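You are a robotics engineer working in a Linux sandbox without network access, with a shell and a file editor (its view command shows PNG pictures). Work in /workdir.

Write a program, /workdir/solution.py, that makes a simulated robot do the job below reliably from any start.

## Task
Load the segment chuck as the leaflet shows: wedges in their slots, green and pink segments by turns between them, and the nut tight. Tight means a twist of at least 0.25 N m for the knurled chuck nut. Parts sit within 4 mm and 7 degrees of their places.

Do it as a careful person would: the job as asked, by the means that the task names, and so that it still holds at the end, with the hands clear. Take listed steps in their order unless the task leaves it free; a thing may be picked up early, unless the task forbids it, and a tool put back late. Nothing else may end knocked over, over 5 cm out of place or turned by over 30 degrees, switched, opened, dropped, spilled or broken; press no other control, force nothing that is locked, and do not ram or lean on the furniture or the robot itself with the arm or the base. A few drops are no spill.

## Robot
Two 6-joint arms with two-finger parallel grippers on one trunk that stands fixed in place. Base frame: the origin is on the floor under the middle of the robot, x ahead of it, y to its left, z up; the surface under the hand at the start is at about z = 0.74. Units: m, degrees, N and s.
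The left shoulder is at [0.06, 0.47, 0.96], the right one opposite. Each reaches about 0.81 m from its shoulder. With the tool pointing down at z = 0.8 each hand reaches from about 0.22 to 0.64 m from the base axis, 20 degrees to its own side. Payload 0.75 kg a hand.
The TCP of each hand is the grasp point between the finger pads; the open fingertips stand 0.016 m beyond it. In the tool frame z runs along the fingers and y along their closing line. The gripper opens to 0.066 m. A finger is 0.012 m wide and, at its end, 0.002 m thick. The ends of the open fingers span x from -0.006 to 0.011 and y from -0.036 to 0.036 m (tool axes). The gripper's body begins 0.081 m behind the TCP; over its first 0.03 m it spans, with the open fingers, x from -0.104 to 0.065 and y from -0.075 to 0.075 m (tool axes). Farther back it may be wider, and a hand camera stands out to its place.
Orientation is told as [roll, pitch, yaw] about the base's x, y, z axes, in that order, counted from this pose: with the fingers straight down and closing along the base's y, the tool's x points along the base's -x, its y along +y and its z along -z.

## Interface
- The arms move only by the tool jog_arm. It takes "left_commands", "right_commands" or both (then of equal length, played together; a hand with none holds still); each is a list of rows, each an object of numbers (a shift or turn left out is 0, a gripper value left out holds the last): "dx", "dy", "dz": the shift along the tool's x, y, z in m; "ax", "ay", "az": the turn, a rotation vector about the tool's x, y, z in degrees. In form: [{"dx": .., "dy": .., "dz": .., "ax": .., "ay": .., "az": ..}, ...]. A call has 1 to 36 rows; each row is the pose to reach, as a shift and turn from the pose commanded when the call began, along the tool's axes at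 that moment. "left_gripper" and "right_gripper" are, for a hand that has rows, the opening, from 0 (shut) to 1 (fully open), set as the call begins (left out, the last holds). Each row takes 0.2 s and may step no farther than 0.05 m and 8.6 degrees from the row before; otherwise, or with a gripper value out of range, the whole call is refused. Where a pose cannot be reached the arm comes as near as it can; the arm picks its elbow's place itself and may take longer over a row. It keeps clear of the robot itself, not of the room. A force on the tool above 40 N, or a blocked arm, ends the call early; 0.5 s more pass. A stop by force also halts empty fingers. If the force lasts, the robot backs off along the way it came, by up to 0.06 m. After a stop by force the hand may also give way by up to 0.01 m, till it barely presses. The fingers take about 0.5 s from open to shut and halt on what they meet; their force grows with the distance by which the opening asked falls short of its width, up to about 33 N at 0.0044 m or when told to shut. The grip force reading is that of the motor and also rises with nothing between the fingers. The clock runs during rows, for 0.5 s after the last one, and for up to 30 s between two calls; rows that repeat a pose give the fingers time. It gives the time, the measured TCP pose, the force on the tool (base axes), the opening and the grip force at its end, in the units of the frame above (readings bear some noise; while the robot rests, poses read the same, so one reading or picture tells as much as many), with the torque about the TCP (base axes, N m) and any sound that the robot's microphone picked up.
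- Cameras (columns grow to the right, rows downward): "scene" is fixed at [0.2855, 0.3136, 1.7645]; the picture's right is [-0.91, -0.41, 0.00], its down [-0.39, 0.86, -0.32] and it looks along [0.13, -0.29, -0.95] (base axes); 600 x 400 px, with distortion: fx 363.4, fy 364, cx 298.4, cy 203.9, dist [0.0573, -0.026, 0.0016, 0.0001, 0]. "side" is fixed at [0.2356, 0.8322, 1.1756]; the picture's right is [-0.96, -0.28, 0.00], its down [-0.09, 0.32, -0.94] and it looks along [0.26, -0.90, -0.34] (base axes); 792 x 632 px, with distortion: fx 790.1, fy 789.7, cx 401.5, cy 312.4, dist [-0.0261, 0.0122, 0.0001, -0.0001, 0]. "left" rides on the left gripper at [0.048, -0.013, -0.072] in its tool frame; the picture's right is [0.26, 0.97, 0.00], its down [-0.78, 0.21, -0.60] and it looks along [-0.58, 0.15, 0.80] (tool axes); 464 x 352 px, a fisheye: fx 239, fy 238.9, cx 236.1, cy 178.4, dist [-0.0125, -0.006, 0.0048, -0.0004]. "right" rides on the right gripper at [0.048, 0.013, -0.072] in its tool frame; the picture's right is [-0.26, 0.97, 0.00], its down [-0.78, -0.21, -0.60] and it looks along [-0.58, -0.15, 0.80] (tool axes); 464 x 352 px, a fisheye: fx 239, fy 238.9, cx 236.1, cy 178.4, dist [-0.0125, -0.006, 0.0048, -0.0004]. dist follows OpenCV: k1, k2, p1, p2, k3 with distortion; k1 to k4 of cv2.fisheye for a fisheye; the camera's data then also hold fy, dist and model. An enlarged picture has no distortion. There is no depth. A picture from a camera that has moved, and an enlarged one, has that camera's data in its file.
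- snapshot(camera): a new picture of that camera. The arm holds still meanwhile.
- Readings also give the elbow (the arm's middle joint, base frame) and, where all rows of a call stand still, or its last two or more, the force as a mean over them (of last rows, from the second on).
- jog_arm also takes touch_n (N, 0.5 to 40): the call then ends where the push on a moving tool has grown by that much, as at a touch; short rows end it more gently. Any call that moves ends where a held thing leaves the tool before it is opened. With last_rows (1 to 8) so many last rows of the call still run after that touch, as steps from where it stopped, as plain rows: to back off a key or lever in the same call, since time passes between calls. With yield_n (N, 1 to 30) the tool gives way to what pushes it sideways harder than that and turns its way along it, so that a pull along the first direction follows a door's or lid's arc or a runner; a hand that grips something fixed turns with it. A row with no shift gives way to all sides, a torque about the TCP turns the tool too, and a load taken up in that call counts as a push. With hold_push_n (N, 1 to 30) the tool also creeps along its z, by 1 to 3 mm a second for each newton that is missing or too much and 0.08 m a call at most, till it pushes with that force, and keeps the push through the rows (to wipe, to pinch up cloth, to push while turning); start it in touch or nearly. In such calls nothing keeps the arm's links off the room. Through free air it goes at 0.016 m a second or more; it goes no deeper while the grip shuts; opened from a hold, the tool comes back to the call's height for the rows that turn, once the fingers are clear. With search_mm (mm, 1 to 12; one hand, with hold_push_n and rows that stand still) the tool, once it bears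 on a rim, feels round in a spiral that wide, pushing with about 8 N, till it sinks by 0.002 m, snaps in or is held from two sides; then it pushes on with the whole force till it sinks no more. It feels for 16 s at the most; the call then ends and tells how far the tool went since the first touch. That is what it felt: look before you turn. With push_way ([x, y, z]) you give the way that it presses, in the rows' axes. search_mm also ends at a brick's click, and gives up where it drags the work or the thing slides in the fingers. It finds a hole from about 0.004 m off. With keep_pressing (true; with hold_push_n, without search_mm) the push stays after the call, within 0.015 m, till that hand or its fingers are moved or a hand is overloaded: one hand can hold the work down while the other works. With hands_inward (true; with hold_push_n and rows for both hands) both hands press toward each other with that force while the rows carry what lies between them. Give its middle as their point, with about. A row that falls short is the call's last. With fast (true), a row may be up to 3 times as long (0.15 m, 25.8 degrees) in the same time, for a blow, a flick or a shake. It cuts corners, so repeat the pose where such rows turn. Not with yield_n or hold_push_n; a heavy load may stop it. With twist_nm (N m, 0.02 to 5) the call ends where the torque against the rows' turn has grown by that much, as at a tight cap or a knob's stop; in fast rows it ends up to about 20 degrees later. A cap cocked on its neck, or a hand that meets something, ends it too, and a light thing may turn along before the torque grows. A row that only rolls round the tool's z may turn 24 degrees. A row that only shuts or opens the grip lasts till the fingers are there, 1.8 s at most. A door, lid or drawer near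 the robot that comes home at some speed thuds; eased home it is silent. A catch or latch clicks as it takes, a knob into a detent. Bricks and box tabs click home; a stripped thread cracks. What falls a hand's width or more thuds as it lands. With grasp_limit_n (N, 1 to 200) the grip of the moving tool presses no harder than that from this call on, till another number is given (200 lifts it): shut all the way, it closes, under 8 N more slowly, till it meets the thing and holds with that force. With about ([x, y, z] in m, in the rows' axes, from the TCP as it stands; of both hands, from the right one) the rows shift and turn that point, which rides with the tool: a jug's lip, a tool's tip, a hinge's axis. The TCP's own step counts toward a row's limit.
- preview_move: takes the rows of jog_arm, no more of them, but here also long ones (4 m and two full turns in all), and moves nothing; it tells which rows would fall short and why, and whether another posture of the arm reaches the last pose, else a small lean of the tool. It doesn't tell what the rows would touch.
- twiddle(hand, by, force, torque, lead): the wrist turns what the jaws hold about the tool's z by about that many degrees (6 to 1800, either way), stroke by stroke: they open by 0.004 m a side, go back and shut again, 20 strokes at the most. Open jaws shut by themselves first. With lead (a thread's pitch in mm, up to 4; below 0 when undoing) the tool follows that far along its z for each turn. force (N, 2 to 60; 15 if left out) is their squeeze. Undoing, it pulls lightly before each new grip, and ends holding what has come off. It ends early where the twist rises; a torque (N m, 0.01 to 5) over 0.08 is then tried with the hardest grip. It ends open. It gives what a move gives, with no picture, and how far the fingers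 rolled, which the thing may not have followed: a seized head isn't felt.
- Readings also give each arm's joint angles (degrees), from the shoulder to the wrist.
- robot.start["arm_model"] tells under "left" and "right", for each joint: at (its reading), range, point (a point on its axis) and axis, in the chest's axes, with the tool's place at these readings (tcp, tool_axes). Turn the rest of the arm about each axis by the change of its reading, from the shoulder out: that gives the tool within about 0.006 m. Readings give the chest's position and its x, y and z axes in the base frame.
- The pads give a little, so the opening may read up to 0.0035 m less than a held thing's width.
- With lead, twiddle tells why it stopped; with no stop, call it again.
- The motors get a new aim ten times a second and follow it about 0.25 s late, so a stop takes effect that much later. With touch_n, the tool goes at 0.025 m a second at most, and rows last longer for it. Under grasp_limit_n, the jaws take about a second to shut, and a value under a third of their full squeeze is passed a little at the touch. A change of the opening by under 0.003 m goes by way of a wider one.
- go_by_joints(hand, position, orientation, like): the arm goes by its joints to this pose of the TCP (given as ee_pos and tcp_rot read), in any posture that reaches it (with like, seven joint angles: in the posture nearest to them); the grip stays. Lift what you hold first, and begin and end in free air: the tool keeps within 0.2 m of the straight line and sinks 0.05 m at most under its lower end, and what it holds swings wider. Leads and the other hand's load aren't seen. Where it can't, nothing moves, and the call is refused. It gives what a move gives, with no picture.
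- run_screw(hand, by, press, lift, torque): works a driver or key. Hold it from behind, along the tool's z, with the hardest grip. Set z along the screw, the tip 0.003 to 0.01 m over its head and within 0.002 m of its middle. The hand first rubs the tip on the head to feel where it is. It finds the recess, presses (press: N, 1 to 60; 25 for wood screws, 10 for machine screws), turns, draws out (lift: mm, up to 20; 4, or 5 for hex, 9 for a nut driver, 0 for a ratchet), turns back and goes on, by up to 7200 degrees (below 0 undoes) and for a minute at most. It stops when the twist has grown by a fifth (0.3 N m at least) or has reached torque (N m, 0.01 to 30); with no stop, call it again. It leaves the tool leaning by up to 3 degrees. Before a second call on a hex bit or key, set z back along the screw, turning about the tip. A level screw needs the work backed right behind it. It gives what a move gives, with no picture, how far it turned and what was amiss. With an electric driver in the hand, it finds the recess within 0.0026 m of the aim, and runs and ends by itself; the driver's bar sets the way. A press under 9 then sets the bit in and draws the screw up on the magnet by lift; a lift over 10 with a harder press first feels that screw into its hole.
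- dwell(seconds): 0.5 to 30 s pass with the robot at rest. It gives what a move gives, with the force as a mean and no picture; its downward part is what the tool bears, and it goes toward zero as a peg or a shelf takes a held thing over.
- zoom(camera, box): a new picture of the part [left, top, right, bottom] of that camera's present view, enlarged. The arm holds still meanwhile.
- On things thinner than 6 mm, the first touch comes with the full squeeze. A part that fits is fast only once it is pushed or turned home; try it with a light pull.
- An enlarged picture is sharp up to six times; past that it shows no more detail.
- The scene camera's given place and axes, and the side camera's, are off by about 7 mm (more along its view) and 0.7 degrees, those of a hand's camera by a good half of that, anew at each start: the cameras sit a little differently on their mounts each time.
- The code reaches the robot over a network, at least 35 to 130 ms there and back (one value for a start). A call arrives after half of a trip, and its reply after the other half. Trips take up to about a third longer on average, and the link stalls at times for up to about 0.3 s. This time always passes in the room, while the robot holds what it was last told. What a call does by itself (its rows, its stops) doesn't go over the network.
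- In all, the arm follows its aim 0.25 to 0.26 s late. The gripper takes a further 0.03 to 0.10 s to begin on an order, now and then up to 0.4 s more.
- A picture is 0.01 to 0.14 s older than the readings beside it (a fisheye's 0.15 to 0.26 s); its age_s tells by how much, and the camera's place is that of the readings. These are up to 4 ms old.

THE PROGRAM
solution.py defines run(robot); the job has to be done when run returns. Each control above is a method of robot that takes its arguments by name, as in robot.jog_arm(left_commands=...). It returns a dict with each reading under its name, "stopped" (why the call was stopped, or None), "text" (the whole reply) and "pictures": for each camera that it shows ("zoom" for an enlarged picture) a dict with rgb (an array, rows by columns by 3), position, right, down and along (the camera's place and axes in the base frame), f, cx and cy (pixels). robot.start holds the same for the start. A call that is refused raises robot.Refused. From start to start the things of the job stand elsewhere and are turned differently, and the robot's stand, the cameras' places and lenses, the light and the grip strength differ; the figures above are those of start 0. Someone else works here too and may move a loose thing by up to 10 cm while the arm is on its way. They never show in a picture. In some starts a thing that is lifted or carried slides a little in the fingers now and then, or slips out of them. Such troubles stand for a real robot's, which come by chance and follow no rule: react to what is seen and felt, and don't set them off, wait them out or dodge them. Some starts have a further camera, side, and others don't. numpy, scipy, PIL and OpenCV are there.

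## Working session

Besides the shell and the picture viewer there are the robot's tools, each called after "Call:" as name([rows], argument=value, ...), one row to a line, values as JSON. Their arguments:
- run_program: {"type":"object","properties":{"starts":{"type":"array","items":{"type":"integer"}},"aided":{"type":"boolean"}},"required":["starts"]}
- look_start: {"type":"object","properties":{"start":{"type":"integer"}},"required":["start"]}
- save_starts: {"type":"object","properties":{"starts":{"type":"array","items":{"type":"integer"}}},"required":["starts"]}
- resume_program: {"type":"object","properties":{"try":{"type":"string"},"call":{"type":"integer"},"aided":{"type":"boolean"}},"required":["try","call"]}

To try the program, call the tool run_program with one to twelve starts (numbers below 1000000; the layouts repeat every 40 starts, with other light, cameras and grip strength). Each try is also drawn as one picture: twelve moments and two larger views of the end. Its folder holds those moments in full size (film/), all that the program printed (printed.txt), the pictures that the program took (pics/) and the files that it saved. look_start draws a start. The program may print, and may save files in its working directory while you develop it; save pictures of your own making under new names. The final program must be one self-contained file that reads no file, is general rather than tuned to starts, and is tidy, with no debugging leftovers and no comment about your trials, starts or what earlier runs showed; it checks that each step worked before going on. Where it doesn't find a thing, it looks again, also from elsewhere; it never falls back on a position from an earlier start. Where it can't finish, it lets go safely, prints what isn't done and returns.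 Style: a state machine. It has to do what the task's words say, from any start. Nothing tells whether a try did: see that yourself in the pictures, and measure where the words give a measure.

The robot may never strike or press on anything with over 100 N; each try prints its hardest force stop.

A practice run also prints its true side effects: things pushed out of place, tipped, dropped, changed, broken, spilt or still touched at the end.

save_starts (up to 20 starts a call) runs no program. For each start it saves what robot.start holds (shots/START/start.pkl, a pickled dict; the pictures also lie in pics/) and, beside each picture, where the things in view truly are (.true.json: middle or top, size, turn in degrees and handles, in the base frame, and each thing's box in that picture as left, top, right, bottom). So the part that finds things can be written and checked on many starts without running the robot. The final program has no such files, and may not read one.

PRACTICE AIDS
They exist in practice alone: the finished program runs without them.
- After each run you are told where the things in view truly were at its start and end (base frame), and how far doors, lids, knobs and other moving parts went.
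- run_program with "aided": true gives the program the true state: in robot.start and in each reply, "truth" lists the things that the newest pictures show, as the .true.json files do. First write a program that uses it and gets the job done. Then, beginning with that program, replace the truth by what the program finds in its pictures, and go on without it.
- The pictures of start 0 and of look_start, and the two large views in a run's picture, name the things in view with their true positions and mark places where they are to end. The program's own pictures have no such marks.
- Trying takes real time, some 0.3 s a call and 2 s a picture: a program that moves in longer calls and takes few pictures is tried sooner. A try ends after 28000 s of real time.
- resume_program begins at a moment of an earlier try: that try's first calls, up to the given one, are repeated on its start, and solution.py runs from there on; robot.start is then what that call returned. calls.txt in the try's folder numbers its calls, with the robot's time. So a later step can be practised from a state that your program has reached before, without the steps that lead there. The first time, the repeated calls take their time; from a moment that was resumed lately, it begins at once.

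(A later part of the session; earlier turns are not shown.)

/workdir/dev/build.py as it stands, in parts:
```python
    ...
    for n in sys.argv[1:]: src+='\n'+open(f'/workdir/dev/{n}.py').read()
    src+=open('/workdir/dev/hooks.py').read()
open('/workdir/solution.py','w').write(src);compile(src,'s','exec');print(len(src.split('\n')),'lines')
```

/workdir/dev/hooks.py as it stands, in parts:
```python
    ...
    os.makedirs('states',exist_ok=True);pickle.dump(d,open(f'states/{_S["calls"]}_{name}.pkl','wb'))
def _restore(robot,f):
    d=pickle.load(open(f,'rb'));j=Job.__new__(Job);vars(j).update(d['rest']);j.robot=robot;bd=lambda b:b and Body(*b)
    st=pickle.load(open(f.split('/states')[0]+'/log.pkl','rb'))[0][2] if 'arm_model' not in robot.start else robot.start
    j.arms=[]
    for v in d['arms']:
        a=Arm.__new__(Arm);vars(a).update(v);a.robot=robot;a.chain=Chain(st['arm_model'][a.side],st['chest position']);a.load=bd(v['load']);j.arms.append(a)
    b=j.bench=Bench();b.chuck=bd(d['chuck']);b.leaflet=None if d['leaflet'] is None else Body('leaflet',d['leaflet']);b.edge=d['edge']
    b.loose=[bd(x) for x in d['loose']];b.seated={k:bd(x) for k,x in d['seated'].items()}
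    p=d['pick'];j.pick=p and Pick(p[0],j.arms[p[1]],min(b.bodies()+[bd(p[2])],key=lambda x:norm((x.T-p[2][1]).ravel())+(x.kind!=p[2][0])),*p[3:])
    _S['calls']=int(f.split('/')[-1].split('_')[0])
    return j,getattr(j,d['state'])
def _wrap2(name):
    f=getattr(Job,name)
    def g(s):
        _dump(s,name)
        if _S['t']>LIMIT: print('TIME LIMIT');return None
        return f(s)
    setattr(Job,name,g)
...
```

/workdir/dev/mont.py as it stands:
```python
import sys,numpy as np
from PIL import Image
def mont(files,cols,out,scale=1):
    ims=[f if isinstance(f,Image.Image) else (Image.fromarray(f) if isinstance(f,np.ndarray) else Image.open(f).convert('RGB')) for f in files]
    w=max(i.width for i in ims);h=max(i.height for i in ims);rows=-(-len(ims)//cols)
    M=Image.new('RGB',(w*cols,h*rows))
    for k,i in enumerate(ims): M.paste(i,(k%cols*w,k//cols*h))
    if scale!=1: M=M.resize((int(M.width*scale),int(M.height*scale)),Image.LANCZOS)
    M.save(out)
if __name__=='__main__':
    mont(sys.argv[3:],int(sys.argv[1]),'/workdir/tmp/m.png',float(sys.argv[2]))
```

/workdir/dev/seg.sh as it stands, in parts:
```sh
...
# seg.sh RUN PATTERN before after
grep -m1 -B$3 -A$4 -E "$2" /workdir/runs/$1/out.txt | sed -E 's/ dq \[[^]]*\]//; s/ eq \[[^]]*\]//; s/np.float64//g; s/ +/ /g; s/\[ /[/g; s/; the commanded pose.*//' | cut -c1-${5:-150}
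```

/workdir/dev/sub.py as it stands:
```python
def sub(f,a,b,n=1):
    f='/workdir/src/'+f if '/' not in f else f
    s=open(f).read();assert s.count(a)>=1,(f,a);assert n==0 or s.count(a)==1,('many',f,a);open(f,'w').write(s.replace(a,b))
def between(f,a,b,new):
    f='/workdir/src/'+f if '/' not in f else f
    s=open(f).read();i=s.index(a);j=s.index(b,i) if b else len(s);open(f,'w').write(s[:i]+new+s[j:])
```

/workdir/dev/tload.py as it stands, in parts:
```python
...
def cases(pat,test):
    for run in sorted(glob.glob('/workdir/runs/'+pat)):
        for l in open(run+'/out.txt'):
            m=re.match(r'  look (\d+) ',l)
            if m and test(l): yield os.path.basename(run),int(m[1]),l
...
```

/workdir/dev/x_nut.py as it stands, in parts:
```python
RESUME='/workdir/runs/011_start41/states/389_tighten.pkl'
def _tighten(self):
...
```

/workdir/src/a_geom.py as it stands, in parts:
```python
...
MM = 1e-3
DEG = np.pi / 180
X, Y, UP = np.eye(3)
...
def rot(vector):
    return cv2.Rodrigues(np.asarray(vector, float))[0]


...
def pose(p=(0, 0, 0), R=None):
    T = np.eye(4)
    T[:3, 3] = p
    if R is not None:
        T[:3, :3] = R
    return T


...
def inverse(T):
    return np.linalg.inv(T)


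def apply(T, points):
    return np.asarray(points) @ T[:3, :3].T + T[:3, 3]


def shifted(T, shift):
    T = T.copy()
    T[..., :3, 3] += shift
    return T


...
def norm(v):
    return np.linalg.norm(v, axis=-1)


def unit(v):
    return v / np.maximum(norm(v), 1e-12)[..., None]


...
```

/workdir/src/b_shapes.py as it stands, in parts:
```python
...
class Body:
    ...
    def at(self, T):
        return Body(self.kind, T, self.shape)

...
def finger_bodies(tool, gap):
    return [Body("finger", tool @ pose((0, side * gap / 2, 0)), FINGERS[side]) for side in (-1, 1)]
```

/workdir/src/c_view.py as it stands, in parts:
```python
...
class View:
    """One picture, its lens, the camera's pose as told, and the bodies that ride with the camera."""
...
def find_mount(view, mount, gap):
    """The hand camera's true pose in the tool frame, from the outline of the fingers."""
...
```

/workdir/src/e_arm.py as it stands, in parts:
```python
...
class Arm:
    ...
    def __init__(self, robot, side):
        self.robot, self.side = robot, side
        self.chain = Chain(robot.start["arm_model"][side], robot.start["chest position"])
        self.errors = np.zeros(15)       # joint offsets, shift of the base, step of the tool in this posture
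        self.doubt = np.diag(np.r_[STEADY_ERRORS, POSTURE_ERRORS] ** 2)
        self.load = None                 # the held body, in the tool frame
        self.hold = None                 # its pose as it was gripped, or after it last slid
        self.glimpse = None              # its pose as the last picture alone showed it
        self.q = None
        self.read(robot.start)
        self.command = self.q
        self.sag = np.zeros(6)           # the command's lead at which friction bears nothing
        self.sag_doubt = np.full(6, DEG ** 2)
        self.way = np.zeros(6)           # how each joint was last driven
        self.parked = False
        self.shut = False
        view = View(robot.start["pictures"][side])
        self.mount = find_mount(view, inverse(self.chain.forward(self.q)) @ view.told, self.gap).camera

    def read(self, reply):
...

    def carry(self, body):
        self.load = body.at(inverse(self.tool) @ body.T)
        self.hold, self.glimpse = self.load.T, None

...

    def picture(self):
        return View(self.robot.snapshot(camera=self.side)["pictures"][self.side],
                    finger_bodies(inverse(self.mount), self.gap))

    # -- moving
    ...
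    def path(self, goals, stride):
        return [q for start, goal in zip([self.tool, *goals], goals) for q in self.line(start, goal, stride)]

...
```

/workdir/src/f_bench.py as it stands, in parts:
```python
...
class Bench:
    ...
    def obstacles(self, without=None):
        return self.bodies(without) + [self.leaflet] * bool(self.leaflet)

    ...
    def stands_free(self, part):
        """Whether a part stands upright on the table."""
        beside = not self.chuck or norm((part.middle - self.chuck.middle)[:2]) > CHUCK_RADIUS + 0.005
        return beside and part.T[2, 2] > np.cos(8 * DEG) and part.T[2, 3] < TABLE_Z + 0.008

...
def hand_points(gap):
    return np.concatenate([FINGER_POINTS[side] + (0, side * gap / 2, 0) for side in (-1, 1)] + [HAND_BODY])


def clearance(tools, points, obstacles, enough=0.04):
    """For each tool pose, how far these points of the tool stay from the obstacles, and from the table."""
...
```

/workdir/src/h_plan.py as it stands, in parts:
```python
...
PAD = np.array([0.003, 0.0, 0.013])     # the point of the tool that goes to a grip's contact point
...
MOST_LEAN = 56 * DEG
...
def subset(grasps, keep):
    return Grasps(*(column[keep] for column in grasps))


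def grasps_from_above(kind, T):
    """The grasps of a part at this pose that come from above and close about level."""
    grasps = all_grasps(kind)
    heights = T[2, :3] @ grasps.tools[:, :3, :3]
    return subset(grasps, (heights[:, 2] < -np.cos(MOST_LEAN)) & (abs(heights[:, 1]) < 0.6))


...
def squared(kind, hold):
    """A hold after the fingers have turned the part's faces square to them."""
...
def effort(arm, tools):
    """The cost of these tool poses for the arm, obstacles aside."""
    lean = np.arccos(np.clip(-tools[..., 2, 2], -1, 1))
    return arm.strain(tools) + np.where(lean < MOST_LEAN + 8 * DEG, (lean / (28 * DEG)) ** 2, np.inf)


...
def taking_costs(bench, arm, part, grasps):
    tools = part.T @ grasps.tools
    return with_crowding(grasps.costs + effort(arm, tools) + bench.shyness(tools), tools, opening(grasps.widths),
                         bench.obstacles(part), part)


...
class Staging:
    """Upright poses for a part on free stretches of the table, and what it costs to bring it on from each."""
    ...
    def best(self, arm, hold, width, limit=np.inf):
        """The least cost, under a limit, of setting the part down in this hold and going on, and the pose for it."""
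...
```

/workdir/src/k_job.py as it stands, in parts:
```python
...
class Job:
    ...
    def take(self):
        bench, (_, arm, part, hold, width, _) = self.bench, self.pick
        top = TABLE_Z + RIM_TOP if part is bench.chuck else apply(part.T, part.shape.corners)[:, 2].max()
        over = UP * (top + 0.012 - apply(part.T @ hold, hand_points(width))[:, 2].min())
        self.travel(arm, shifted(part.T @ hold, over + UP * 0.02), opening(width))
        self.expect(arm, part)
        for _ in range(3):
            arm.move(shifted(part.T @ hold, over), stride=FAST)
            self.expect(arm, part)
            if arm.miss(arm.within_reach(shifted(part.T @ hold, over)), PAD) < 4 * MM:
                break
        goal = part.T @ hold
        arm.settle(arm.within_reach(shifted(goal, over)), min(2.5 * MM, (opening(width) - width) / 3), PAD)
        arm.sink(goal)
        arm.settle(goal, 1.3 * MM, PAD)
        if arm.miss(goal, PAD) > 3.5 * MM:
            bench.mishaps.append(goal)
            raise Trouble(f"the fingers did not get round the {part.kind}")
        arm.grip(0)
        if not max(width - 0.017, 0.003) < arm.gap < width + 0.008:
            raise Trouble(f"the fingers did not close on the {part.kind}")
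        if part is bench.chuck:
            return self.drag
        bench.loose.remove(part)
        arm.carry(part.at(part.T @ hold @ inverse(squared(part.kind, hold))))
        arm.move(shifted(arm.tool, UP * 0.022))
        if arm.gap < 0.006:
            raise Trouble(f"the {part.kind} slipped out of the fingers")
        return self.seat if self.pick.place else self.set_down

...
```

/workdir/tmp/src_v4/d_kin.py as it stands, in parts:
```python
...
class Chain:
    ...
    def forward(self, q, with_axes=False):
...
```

```bash
cd /workdir && ls runs/017_start138/states | sort -n | tr '\n' ' ' | cut -c1-400; cat > dev/st.py <<'EOF'
from ld import *
import time
class FR:
    def __init__(s,run): s.start=pickle.load(open(run+'/log.pkl','rb'))[0][2]
_h=open('/workdir/dev/hooks.py').read();_S={}
exec(_h[_h.index('def _restore'):_h.index('def _wrap2')])
def state(run,name):
    run='/workdir/runs/'+run;return _restore(FR(run),run+'/states/'+name+'.pkl')[0]
EOF
cd dev; python3 - <<'EOF'
from st import *
j=state('017_start138','161_plan');b=j.bench
p=[x for x in b.loose if not b.stands_free(x)][0];print(p.T)
for flip in(0,1):
    if flip: p.T=p.T@pose(UP*.03,rot(X*np.pi))
    g=grasps_from_above('wedge',p.T);print(len(g.tools));g=subset(g,g.tools[:,2,2]<-np.cos(MOST_LEAN+8*DEG));print(len(g.tools))
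    S=Staging(b,j.arms,p)
    for a in j.arms:
        t=taking_costs(b,a,p,g);print(a.side,t,effort(a,p.T@g.tools))
        for i in np.flatnonzero(np.isfinite(t)): print(np.arccos(-g.tools[i,2,2])/DEG,S.best(a,g.tools[i],g.widths[i])[0])
EOF
```

```text
0_survey.pkl 20_plan.pkl 37_survey.pkl 47_plan.pkl 59_seat.pkl 75_plan.pkl 86_seat.pkl 99_plan.pkl 106_seat.pkl 121_plan.pkl 134_set_down.pkl 143_recover.pkl 147_survey.pkl 161_plan.pkl 167_recover.pkl 171_survey.pkl 186_plan.pkl 197_seat.pkl 214_plan.pkl 222_seat.pkl 236_plan.pkl 247_recover.pkl 251_survey.pkl 266_plan.pkl 280_recover.pkl 284_survey.pkl 299_plan.pkl 311_recover.pkl 315_survey.pkl
[[-0.71 -0.09 -0.69  0.43]
 [ 0.69  0.09 -0.72  0.16]
 [ 0.13 -0.99 -0.    0.75]
 [ 0.    0.    0.    1.  ]]
56
12
left [inf inf inf inf inf inf inf inf inf inf inf inf] [4.12 4.11 3.   2.99 2.14 2.13 4.16 4.14 3.02 3.   2.15 2.14]
right [inf inf inf inf inf inf inf inf inf inf inf inf] [ 9.33 10.43  8.63  7.56   inf   inf   inf   inf  6.66  6.05   inf   inf]
56
12
left [inf inf inf inf inf inf inf inf inf inf inf inf] [2.22 2.2  3.15 3.11 4.44 4.36 2.24 2.22 3.18 3.14 4.51 4.43]
right [inf inf inf inf inf inf inf inf inf inf inf inf] [inf inf inf inf inf inf inf inf inf inf inf inf]
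```

```bash
cd /workdir/dev; python3 - <<'EOF'
from st import *
j=state('017_start138','161_plan');b=j.bench
p=[x for x in b.loose if not b.stands_free(x)][0]
for flip in(0,1):
    if flip: p.T=p.T@pose(UP*.03,rot(X*np.pi))
    g=grasps_from_above('wedge',p.T);g=subset(g,g.tools[:,2,2]<-np.cos(MOST_LEAN+8*DEG))
    T=p.T@g.tools;P=hand_points(.066)
    print(np.arccos(-T[:,2,2])/DEG,np.arccos(-g.tools[:,2,2])/DEG,sep='\n')
    f,h=clearance(T,P,b.obstacles(p),.02);print(f/MM,h/MM,clearance(T,P,[p],.002)[0]/MM,clearance(g.tools+pose(UP*.74)-pose(),P,[],.02)[1]/MM,sep='\n');print()
EOF
```

```text
[50.44 50.44 42.56 42.56 34.73 34.73 50.44 50.44 42.56 42.56 34.73 34.73]
[40. 40. 48. 48. 56. 56. 40. 40. 48. 48. 56. 56.]
[-11.62 -29.01  -3.99  -6.61  -1.73  -3.14 -11.63 -29.01  -3.86  -6.62  -3.73  -3.61]
[ -0.19 -12.71  -0.01  -0.21   0.26   0.1   -0.19 -12.71  -0.02  -0.22   0.26   0.09]
[2. 2. 2. 2. 2. 2. 2. 2. 2. 2. 2. 2.]
[  8.36   8.55   0.58   8.35 -21.76   1.8   14.36  14.55   6.58  14.35 -15.76   7.8 ]

[34.63 34.63 42.46 42.46 50.34 50.34 34.63 34.63 42.46 42.46 50.34 50.34]
[56. 56. 48. 48. 40. 40. 56. 56. 48. 48. 40. 40.]
[-12.17  20.   -12.32  20.   -12.43  12.43 -11.4   20.   -11.61  18.59 -12.61  10.54]
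[  0.1    0.27  -0.21  -0.01 -12.43  -0.19   0.11   0.27  -0.21  -0.01 -12.42  -0.18]
[2. 2. 2. 2. 2. 2. 2. 2. 2. 2. 2. 2.]
[  1.8  -21.76   8.35   0.58   8.55   8.36   7.8  -15.76  14.35   6.58  14.55  14.36]
```

```bash
cd /workdir && python3 - <<'EOF'
import sys;sys.path.insert(0,'dev')
from sub import *
sub('e_arm.py','''        view = View(robot.start["pictures"][side])
        self.mount = find_mount(view, inverse(self.chain.forward(self.q)) @ view.told, self.gap).camera
''','''        self.mount, self.mount_support = None, -1.0
        self.fit_mount(View(robot.start["pictures"][side]))
''')
sub('e_arm.py','''    def picture(self):
        return View(self.robot.snapshot(camera=self.side)["pictures"][self.side],
                    finger_bodies(inverse(self.mount), self.gap))
''','''    def fit_mount(self, view):
        fit = find_mount(view, inverse(self.chain.forward(self.q)) @ view.told, self.gap)
        if fit.support.min() > self.mount_support:
            self.mount, self.mount_support = fit.camera, fit.support.min()

    def picture(self):
        view = View(self.robot.snapshot(camera=self.side)["pictures"][self.side])
        if self.mount_support < 0.85 and not self.load:
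            self.fit_mount(view)
        view.riders = finger_bodies(inverse(self.mount), self.gap)
        return view
''')
sub('e_arm.py','''    def carry(self, body):
        self.load = body.at(inverse(self.tool) @ body.T)
''','''    def carry(self, body, contact):
        """Takes a body as held; the fingers have brought its contact point midway between them."""
        T = inverse(self.tool) @ body.T
        self.load = body.at(shifted(T, -Y * apply(T, contact)[1]))
''')
sub('k_job.py','''inverse(squared(part.kind, hold))))
''','''inverse(squared(part.kind, hold))), apply(hold, PAD))
''')
EOF
cat > /tmp/v.py <<'EOF'
import sys;sys.path.insert(0,'/workdir/dev')
from ld import *
import re
for run in sorted(glob.glob('/workdir/runs/01[67]*')):
    L=open(run+'/out.txt').read().split('\n')
    for i,l in enumerate(L):
        if l.startswith('== drag'):
            side=[x for x in L[:i] if x.startswith('== take')][-1].split("'")[1];M=[]
            for x in L[i+1:]:
                if x.startswith('=='):break
                M.append(x)
            mv=[[np.array(re.findall(r'-?\d+\.?\d*',g),float) for g in re.findall(r'\[([^]]*)\]',x)] for x in M if ' mv ' in x]
            p0=[np.array(re.findall(r'-?\d+\.?\d*',g),float) for g in re.findall(r'\[([^]]*)\]',[x for x in L[:i] if ' mv ' in x][-1])][0]
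            w=unit((mv[0][0]-mv[0][1]-p0)[:2]);r=p0[:2]/1e3-(.06,.47*(1 if side=='left' else -1))
            print(run[-3:],side[0],f'lever {abs(r[0]*w[1]-r[1]*w[0]):.2f} reach {norm(r):.2f} moved {norm((mv[-1][0]-p0)[:2]):.0f} Fmax {max(norm(m[4][:2]) for m in mv):.0f} Fz {min(m[4][2] for m in mv)}','blocked' if any('blocked' in x for x in M) else '')
EOF
python3 /tmp/v.py | sort -k4
```

```text
128 l lever 0.14 reach 0.59 moved 78 Fmax 24 Fz -10.9 
t97 l lever 0.15 reach 0.56 moved 71 Fmax 22 Fz -8.7 
t83 l lever 0.20 reach 0.59 moved 134 Fmax 22 Fz -12.7 
101 l lever 0.24 reach 0.59 moved 105 Fmax 23 Fz -13.8 
156 r lever 0.25 reach 0.65 moved 203 Fmax 25 Fz -14.4 
138 r lever 0.28 reach 0.57 moved 128 Fmax 24 Fz -12.1 
114 l lever 0.28 reach 0.63 moved 137 Fmax 24 Fz -11.5 
106 l lever 0.29 reach 0.62 moved 166 Fmax 25 Fz -12.9 
t80 l lever 0.31 reach 0.63 moved 173 Fmax 25 Fz -10.1 
123 l lever 0.33 reach 0.62 moved 142 Fmax 24 Fz -9.7 
149 l lever 0.35 reach 0.60 moved 157 Fmax 24 Fz -10.9 
t82 l lever 0.37 reach 0.57 moved 123 Fmax 23 Fz -14.3 
159 r lever 0.39 reach 0.62 moved 201 Fmax 24 Fz -12.1 
t98 r lever 0.41 reach 0.57 moved 135 Fmax 22 Fz -12.9 
131 l lever 0.41 reach 0.59 moved 169 Fmax 24 Fz -10.2 
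119 l lever 0.42 reach 0.62 moved 223 Fmax 24 Fz -13.6 
116 l lever 0.44 reach 0.50 moved 107 Fmax 23 Fz -11.8 
142 r lever 0.45 reach 0.56 moved 100 Fmax 23 Fz -12.0 
t90 r lever 0.46 reach 0.54 moved 166 Fmax 22 Fz -4.9 
t89 r lever 0.47 reach 0.51 moved 149 Fmax 20 Fz -8.6 
146 r lever 0.49 reach 0.56 moved 141 Fmax 23 Fz -11.5 
116 l lever 0.50 reach 0.58 moved 142 Fmax 24 Fz -10.5 blocked
114 r lever 0.52 reach 0.54 moved 46 Fmax 19 Fz -8.2 blocked
106 r lever 0.52 reach 0.55 moved 27 Fmax 21 Fz -10.5 
106 r lever 0.52 reach 0.56 moved 26 Fmax 23 Fz -12.2 
114 r lever 0.53 reach 0.53 moved 34 Fmax 18 Fz -9.1 
t83 r lever 0.53 reach 0.54 moved 43 Fmax 19 Fz -9.4 blocked
t83 r lever 0.54 reach 0.54 moved 10 Fmax 17 Fz -11.4 
154 r lever 0.55 reach 0.55 moved 0 Fmax 16 Fz -5.4 blocked
154 r lever 0.55 reach 0.55 moved 2 Fmax 16 Fz -6.2 blocked
154 r lever 0.55 reach 0.55 moved 3 Fmax 13 Fz -3.9 blocked
```

```bash
cd /workdir && f(){ sed 's/ dq \[[^]]*\] eq \[[^]]*\]//; s/np.float64//g' | tr -s ' ' | cut -c1-200; }; awk '/^== take t=40[0-9]/,/^== take t=55[0-9]/' runs/017_start142/out.txt | f | grep -v "^ *mv.*\(2[0-9]\|3[0-9]\)r to" | head -90
```

```text
== take t=406.0 c240 ('left', 'green', array([0.68, 0.4 ]), ('pocket', 1), 'lean', 24, 'w', (0.064), 'cost', (12.4))
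 look 62 c242 l cam [ 0.3 -1.4 1.7 0.5 0.5 0.6] gr0.86/134 0.1s
 mv c243 4r to [674.4 398.6 115.7] err [ 1.3 0.2 -0.3] F [7.7, -2.0, -1.0] g 66.0
 look 63 c244 l cam [-0.1 -0.1 0.1 0.1 0.1 0.1] gr0.85/134 0.1s
 mv c245 2r to [672.9 398.8 113.6] err [ 0.1 0.5 -2.1] F [7.8, -0.5, -1.0] g 66.0
 mv c246 2r to [672.1 399.7 113.4] err [-0.8 1.3 -2.3] F [-0.2, 0.2, -0.5] g 66.0
 mv c247 7r to [678.6 390.1 99.3] err [ 5.7 -8.2 19.9] F [-1.9, -1.5, 8.2] g 66.0
 mv c248 6r to [678.9 389.6 99. ] err [ 6. -8.7 19.8] F [-2.0, -2.0, 8.0] g 66.0
 mv c249 6r to [679.5 389. 98.5] err [ 6.6 -9.3 19.3] F [-2.6, -3.2, 16.9] g 66.0
Trouble: the fingers did not get round the green.
== recover t=420.4 c249 
 mv c252 7r to [670.7 400.4 97.5] err [ -8.7 11.5 -31.2] F [0.7, -0.4, -2.1] g 65.7
== survey t=425.4 c253 
 found 7 [] missing {} hints [] doubts set() lost False chuck [0.348, -0.003] edge 0.236 0.9s
== search t=430.6 c263 
 seated ('pocket', 5) [-1.5 1.2 2.3 0.4 0.4 0.4]
 truth in chuck we(r64 a120 z16 t0) gr(r76 a-89 z16 t0) we(r65 a61 z16 t0) we(r64 a-180 z16 t0) gr(r77 a30 z16 t0) we(r64 a0 z16 t0) we(r63 a-59 z16 t0) we(r63 a-120 z16 t0)
== plan t=430.6 c263 
== take t=430.6 c263 ('left', 'green', array([0.68, 0.4 ]), ('pocket', 1), 'lean', 16, 'w', (0.064), 'cost', (14.1))
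 mv c264 19r to [679.3 395.4 140.4] err [ 0.4 -6. 4.4] F [-8.8, 2.1, 0.1] g 65.7
 look 64 c265 l cam [ 0.1 -1.3 1.5 0.1 0.4 0.5] gr0.90/134 0.1s
 mv c266 4r to [676.6 396.8 113.6] err [-0.4 -3.2 -2.1] F [7.0, -1.5, -1.0] g 65.7
 look 65 c267 l cam [-0.2 -0.3 0.3 0. 0.1 0.1] gr0.89/134 0.1s
 mv c268 3r to [675.4 399.3 113.4] err [-1.4 -1.1 -2. ] F [0.8, 0.5, -2.6] g 65.7
 mv c269 2r to [677.1 400.6 115. ] err [ 0.3 0.2 -0.4] F [4.4, -0.4, -1.0] g 65.7
 mv c270 9r to [677.5 400.3 61.5] err [ 0.8 -0. 2.8] F [1.4, -0.6, 1.3] g 65.7
 mv c271 3r to [676.8 400.1 57.8] err [-0. -0.3 0.9] F [-2.9, -0.1, 1.2] g 65.7
 mv c273 6r to [674. 400.7 71. ] err [-2.8 0.7 -8.8] F [2.5, -0.2, -4.7] g 63.6 foot 13.3
== seat t=449.4 c273 
 look 66 c275 l load 0.89 [-1.1 0.5 0.9 0.1 0.7 -0.1] cam [-0.5 0.5 -2.4 -0.2 0.1 -0.3] ch0.86/329 we0.92/57 we0.85/59 we0.87/57 pi0.96/81 0.2s
 mv c276 9r to [304.8 68. 115. ] err [ 0.9 -2.2 2.6] F [0.2, 0.5, -0.5] g 63.6 foot 58.3
 look 67 c277 l load 0.88 [ 0.1 0. 0. 0.1 -0. -0.1] cam [-1.1 -0.9 0.2 -0.1 0.2 0.1] ch0.83/246 we0.88/38 we0.77/37 pi0.94/39 0.2s
 mv c278 2r to [303.9 68. 113.8] err [ 0.1 -2.2 1.1] F [2.9, -3.9, -4.6] g 63.6 foot 57.2
 look 68 c279 l load 0.88 [-0. -0. -0.1 -0. -0. -0. ] cam [-0.3 -0.2 -0. -0. 0.1 0. ] ch0.83/245 we0.90/38 we0.78/36 pi0.93/39 0.2s
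 mv c280 8r to [304.9 67.5 97. ] err [-1.1 0.5 -1.7] F [-2.3, 3.8, -1.6] g 63.6 foot 40.2
 look 69 c281 l load 0.90 [-0. -0.1 0. -0.1 0. -0. ] cam [-0.7 -0.5 -0.6 -0.2 0.3 0.1] ch0.82/213 we0.73/26 gr0.92/33 gr0.85/61 pi0.92/31 0.2s
 mv c282 2r to [304.7 67.2 95.5] err [-1.3 0.3 -1. ] F [-2.4, 3.8, -1.6] g 63.6 foot 38.8
 mv c283 2r to [306. 67.3 94.8] err [0.1 0.4 0. ] F [-2.4, 2.6, -1.1] g 63.6 foot 38.1
 mv c284 3r to [306.1 66.8 88.8] err [ 0.1 -0.1 0.6] F [-0.2, 0.6, -0.2] g 63.6 foot 32.1
 mv c285 4r to [306.2 66.5 80.8] err [ 0.2 -0.5 1.3] F [-0.7, -1.5, -0.8] g 63.6 foot 24.0
 mv c286 5r to [306.9 65.9 74.5] err [ 0.7 -0.6 5.5] F [-2.8, 5.1, 11.0] g 63.6 foot 17.8
 home True [-1.6 -0.3 1.5 -0. 0.1 0.1]
 mv c288 7r to [307. 65.3 111.4] err [ 0.2 -0.3 1.8] F [0.0, -0.1, -2.4] g 66.0
 look 70 c289 l cam [ 0. -0. 0. 0. 0. -0.2] ch0.82/346 we0.93/60 we0.87/34 we0.90/62 we0.81/33 gr0.91/52 gr0.88/105 gr0.87/102 pi0.93/34 nu0.87/45 0.4s
 seated ('pocket', 1) [-1.6 0.1 1.2 -0.2 0.5 -0. ]
 truth in chuck we(r64 a120 z16 t0) gr(r76 a-89 z16 t0) we(r65 a61 z16 t0) we(r64 a-180 z16 t0) gr(r77 a30 z16 t0) we(r64 a0 z16 t0) we(r63 a-59 z16 t0) gr(r77 a150 z16 t0) we(r63 a-120 z16 t0)
== plan t=472.2 c289 
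== take t=472.2 c289 ('left', 'pink', array([0.48, 0.29]), ('pocket', 0), 'lean', 8, 'w', (0.026), 'cost', (1.8))
 look 71 c292 l NOFIT 0.1s
Trouble: the pink does not show as it should.
== recover t=480.6 c292 
 mv c295 7r to [476.8 289.6 162.6] err [ 1.8 2.5 -0.8] F [0.3, 0.3, -1.8] g 65.9
== survey t=486.7 c296 
 mv c297 16r to [226.9 639.2 248.4] err [-3.1 -1. -1.5] F [0.4, -0.6, -1.8] g 65.9
 found 3 [] missing {'pink': 2, 'collar': 1} hints [[0.54, 0.3], [0.5, 0.21], [0.32, 0.07]] doubts {('pocket', 1)} lost False chuck [0.348, -0.003] edge 0.236 1.5s
== search t=490.6 c306 
 look 72 c308 l cam [-0.4 0. -1.6 -0.1 0.2 -0.3] ch0.85/458 we0.94/58 we0.90/38 we0.85/29 we0.89/57 we0.89/85 we0.89/73 gr0.88/116 gr0.93/117 gr0.40/100 0.3s
 mv c309 15r to [212. 112.2 168.7] err [ 1.6 -0.3 -0.3] F [-0.3, 1.7, -0.5] g 65.9
 look 73 c310 l cam [-0.1 0. -1.4 0.2 0. -0. ] ch0.80/334 we0.92/54 we0.95/57 we0.85/40 we0.89/52 we0.77/31 gr0.92/117 gr0.52/116 0.3s
 found 3 [('green', [0.428, 0.328, 0.753], 90, True), ('pink', [0.496, 0.216, 0.753], 90, True), ('pink', [0.539, 0.307, 0.753], 90, True)] missing {'collar': 1} hints [[0.35, 0.09], [0.27, 0.04], [0.
 truth [('pink', [0.501, 0.202, 0.753], 90), ('pink', [0.543, 0.292, 0.753], 90), ('green', [0.432, 0.311, 0.753], 90)]
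== search t=504.4 c310 
 mv c311 18r to [366.1 128. 168.5] err [-4.3 -2.5 -0.5] F [-3.9, 4.0, -0.6] g 65.9
 look 74 c312 l cam [-1.1 -1.2 -0.5 -0.6 0.3 0.2] ch0.86/511 we0.92/92 we0.85/67 we0.87/87 we0.88/52 we0.90/69 we0.89/87 gr0.88/133 pi0.92/27 0.3s
 mv c313 16r to [314.9 122.7 169.2] err [ 3.6 1. -0.4] F [3.6, -3.4, 0.3] g 65.9
 look 75 c314 l cam [ 0.4 -0.3 -0.8 0. 0. 0. ] ch0.84/406 we0.88/53 we0.94/61 we0.85/97 we0.91/89 gr0.91/117 gr0.97/153 pi0.99/83 pi0.98/127 0.3s
 found 0 [] missing {'collar': 1} hints [[0.35, 0.09]] doubts set() lost False chuck [0.348, -0.003] edge 0.236 0.4s
 truth [('pink', [0.501, 0.202, 0.753], 90), ('pink', [0.543, 0.292, 0.753], 90), ('green', [0.432, 0.311, 0.753], 90)]
== search t=515.0 c314 
 mv c315 13r to [469.2 382.2 168. ] err [-3. -4.3 -1.7] F [-3.9, 0.5, 0.4] g 65.9
 look 76 c316 l cam [ 2.1 -0.4 1. 0.1 0.2 0.2] pl0.87/48 pi0.96/134 gr0.98/124 pi0.94/74 pi0.96/169 0.2s
 mv c317 15r to [435.7 279.1 172.8] err [1.6 3.3 1.9] F [-3.5, 2.4, -0.2] g 65.9
 look 77 c318 l cam [ 1.1 0.3 0.8 -0. 0.1 0.1] pl0.91/257 pi0.99/46 gr0.96/134 pi0.96/111 pi0.98/134 0.2s
 found 0 [] missing {'collar': 1} hints [] doubts set() lost False chuck [0.348, -0.003] edge 0.236 0.1s
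 truth [('pink', [0.501, 0.202, 0.753], 90), ('pink', [0.543, 0.292, 0.753], 90), ('green', [0.432, 0.311, 0.753], 90)]
== search t=523.0 c318 
 mv c319 16r to [444.1 305.7 170.1] err [-0. -3.1 -0.3] F [2.8, -2.3, -0.6] g 65.9
 look 78 c320 l cam [ 1.5 -0.4 -0.5 0.1 0. 0.1] pi0.97/88 gr0.99/96 pi0.89/169 pi0.97/116 0.2s
 mv c321 15r to [388.3 210.6 171.1] err [1.6 2.7 1.1] F [-2.0, 2.6, -0.2] g 65.9
 look 79 c322 l cam [ 0.1 -1. 0.2 0. 0.1 0.2] ch0.90/168 we0.88/104 we0.89/48 pl0.89/261 gr0.95/153 pi0.97/134 pi0.98/129 0.3s
 found 0 [] missing {'collar': 1} hints [] doubts set() lost False chuck [0.348, -0.003] edge 0.236 0.1s
 truth [('pink', [0.501, 0.202, 0.753], 90), ('pink', [0.543, 0.292, 0.753], 90), ('green', [0.432, 0.311, 0.753], 90)]
== search t=531.1 c322 
 look 80 c324 l cam [-0.1 -0.6 -0.6 -0.6 -0. -0.1] ch0.87/473 we0.88/93 we0.83/83 we0.87/88 we0.92/83 we0.89/70 gr0.89/115 gr0.89/58 0.3s
 mv c325 16r to [273.9 99.6 169.2] err [-1.3 -1. -0.4] F [2.9, -4.0, -0.6] g 65.9
 look 81 c326 l cam [-0.6 -0.1 -0.9 0. 0.1 -0.1] ch0.86/448 we0.82/42 we0.95/61 we0.89/86 we0.93/53 we0.84/95 we0.87/89 gr0.94/53 gr0.93/117 gr0.98/118 pi0.98/103 0.3s
 found 0 [] missing {'collar': 1} hints [] doubts set() lost False chuck [0.348, -0.003] edge 0.236 0.1s
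 truth [('pink', [0.501, 0.202, 0.753], 90), ('pink', [0.543, 0.292, 0.753], 90), ('green', [0.432, 0.311, 0.753], 90)]
== search t=541.0 c326 
 mv c327 15r to [534.2 346.2 166.9] err [-2. -4.2 -2.5] F [-4.7, 1.2, -0.2] g 65.9
```

```bash
cd /workdir; wc -l src/*.py; ls runs | tail -15
```

```text
    86 src/a_geom.py
   234 src/b_shapes.py
   212 src/c_view.py
    55 src/d_kin.py
   266 src/e_arm.py
   156 src/f_bench.py
    91 src/g_look.py
   310 src/h_plan.py
   273 src/i_find.py
   416 src/k_job.py
  2099 total
016_start83
016_start89
016_start90
016_start97
016_start98
017_start123
017_start128
017_start131
017_start138
017_start142
017_start146
017_start149
017_start154
017_start156
017_start159
```

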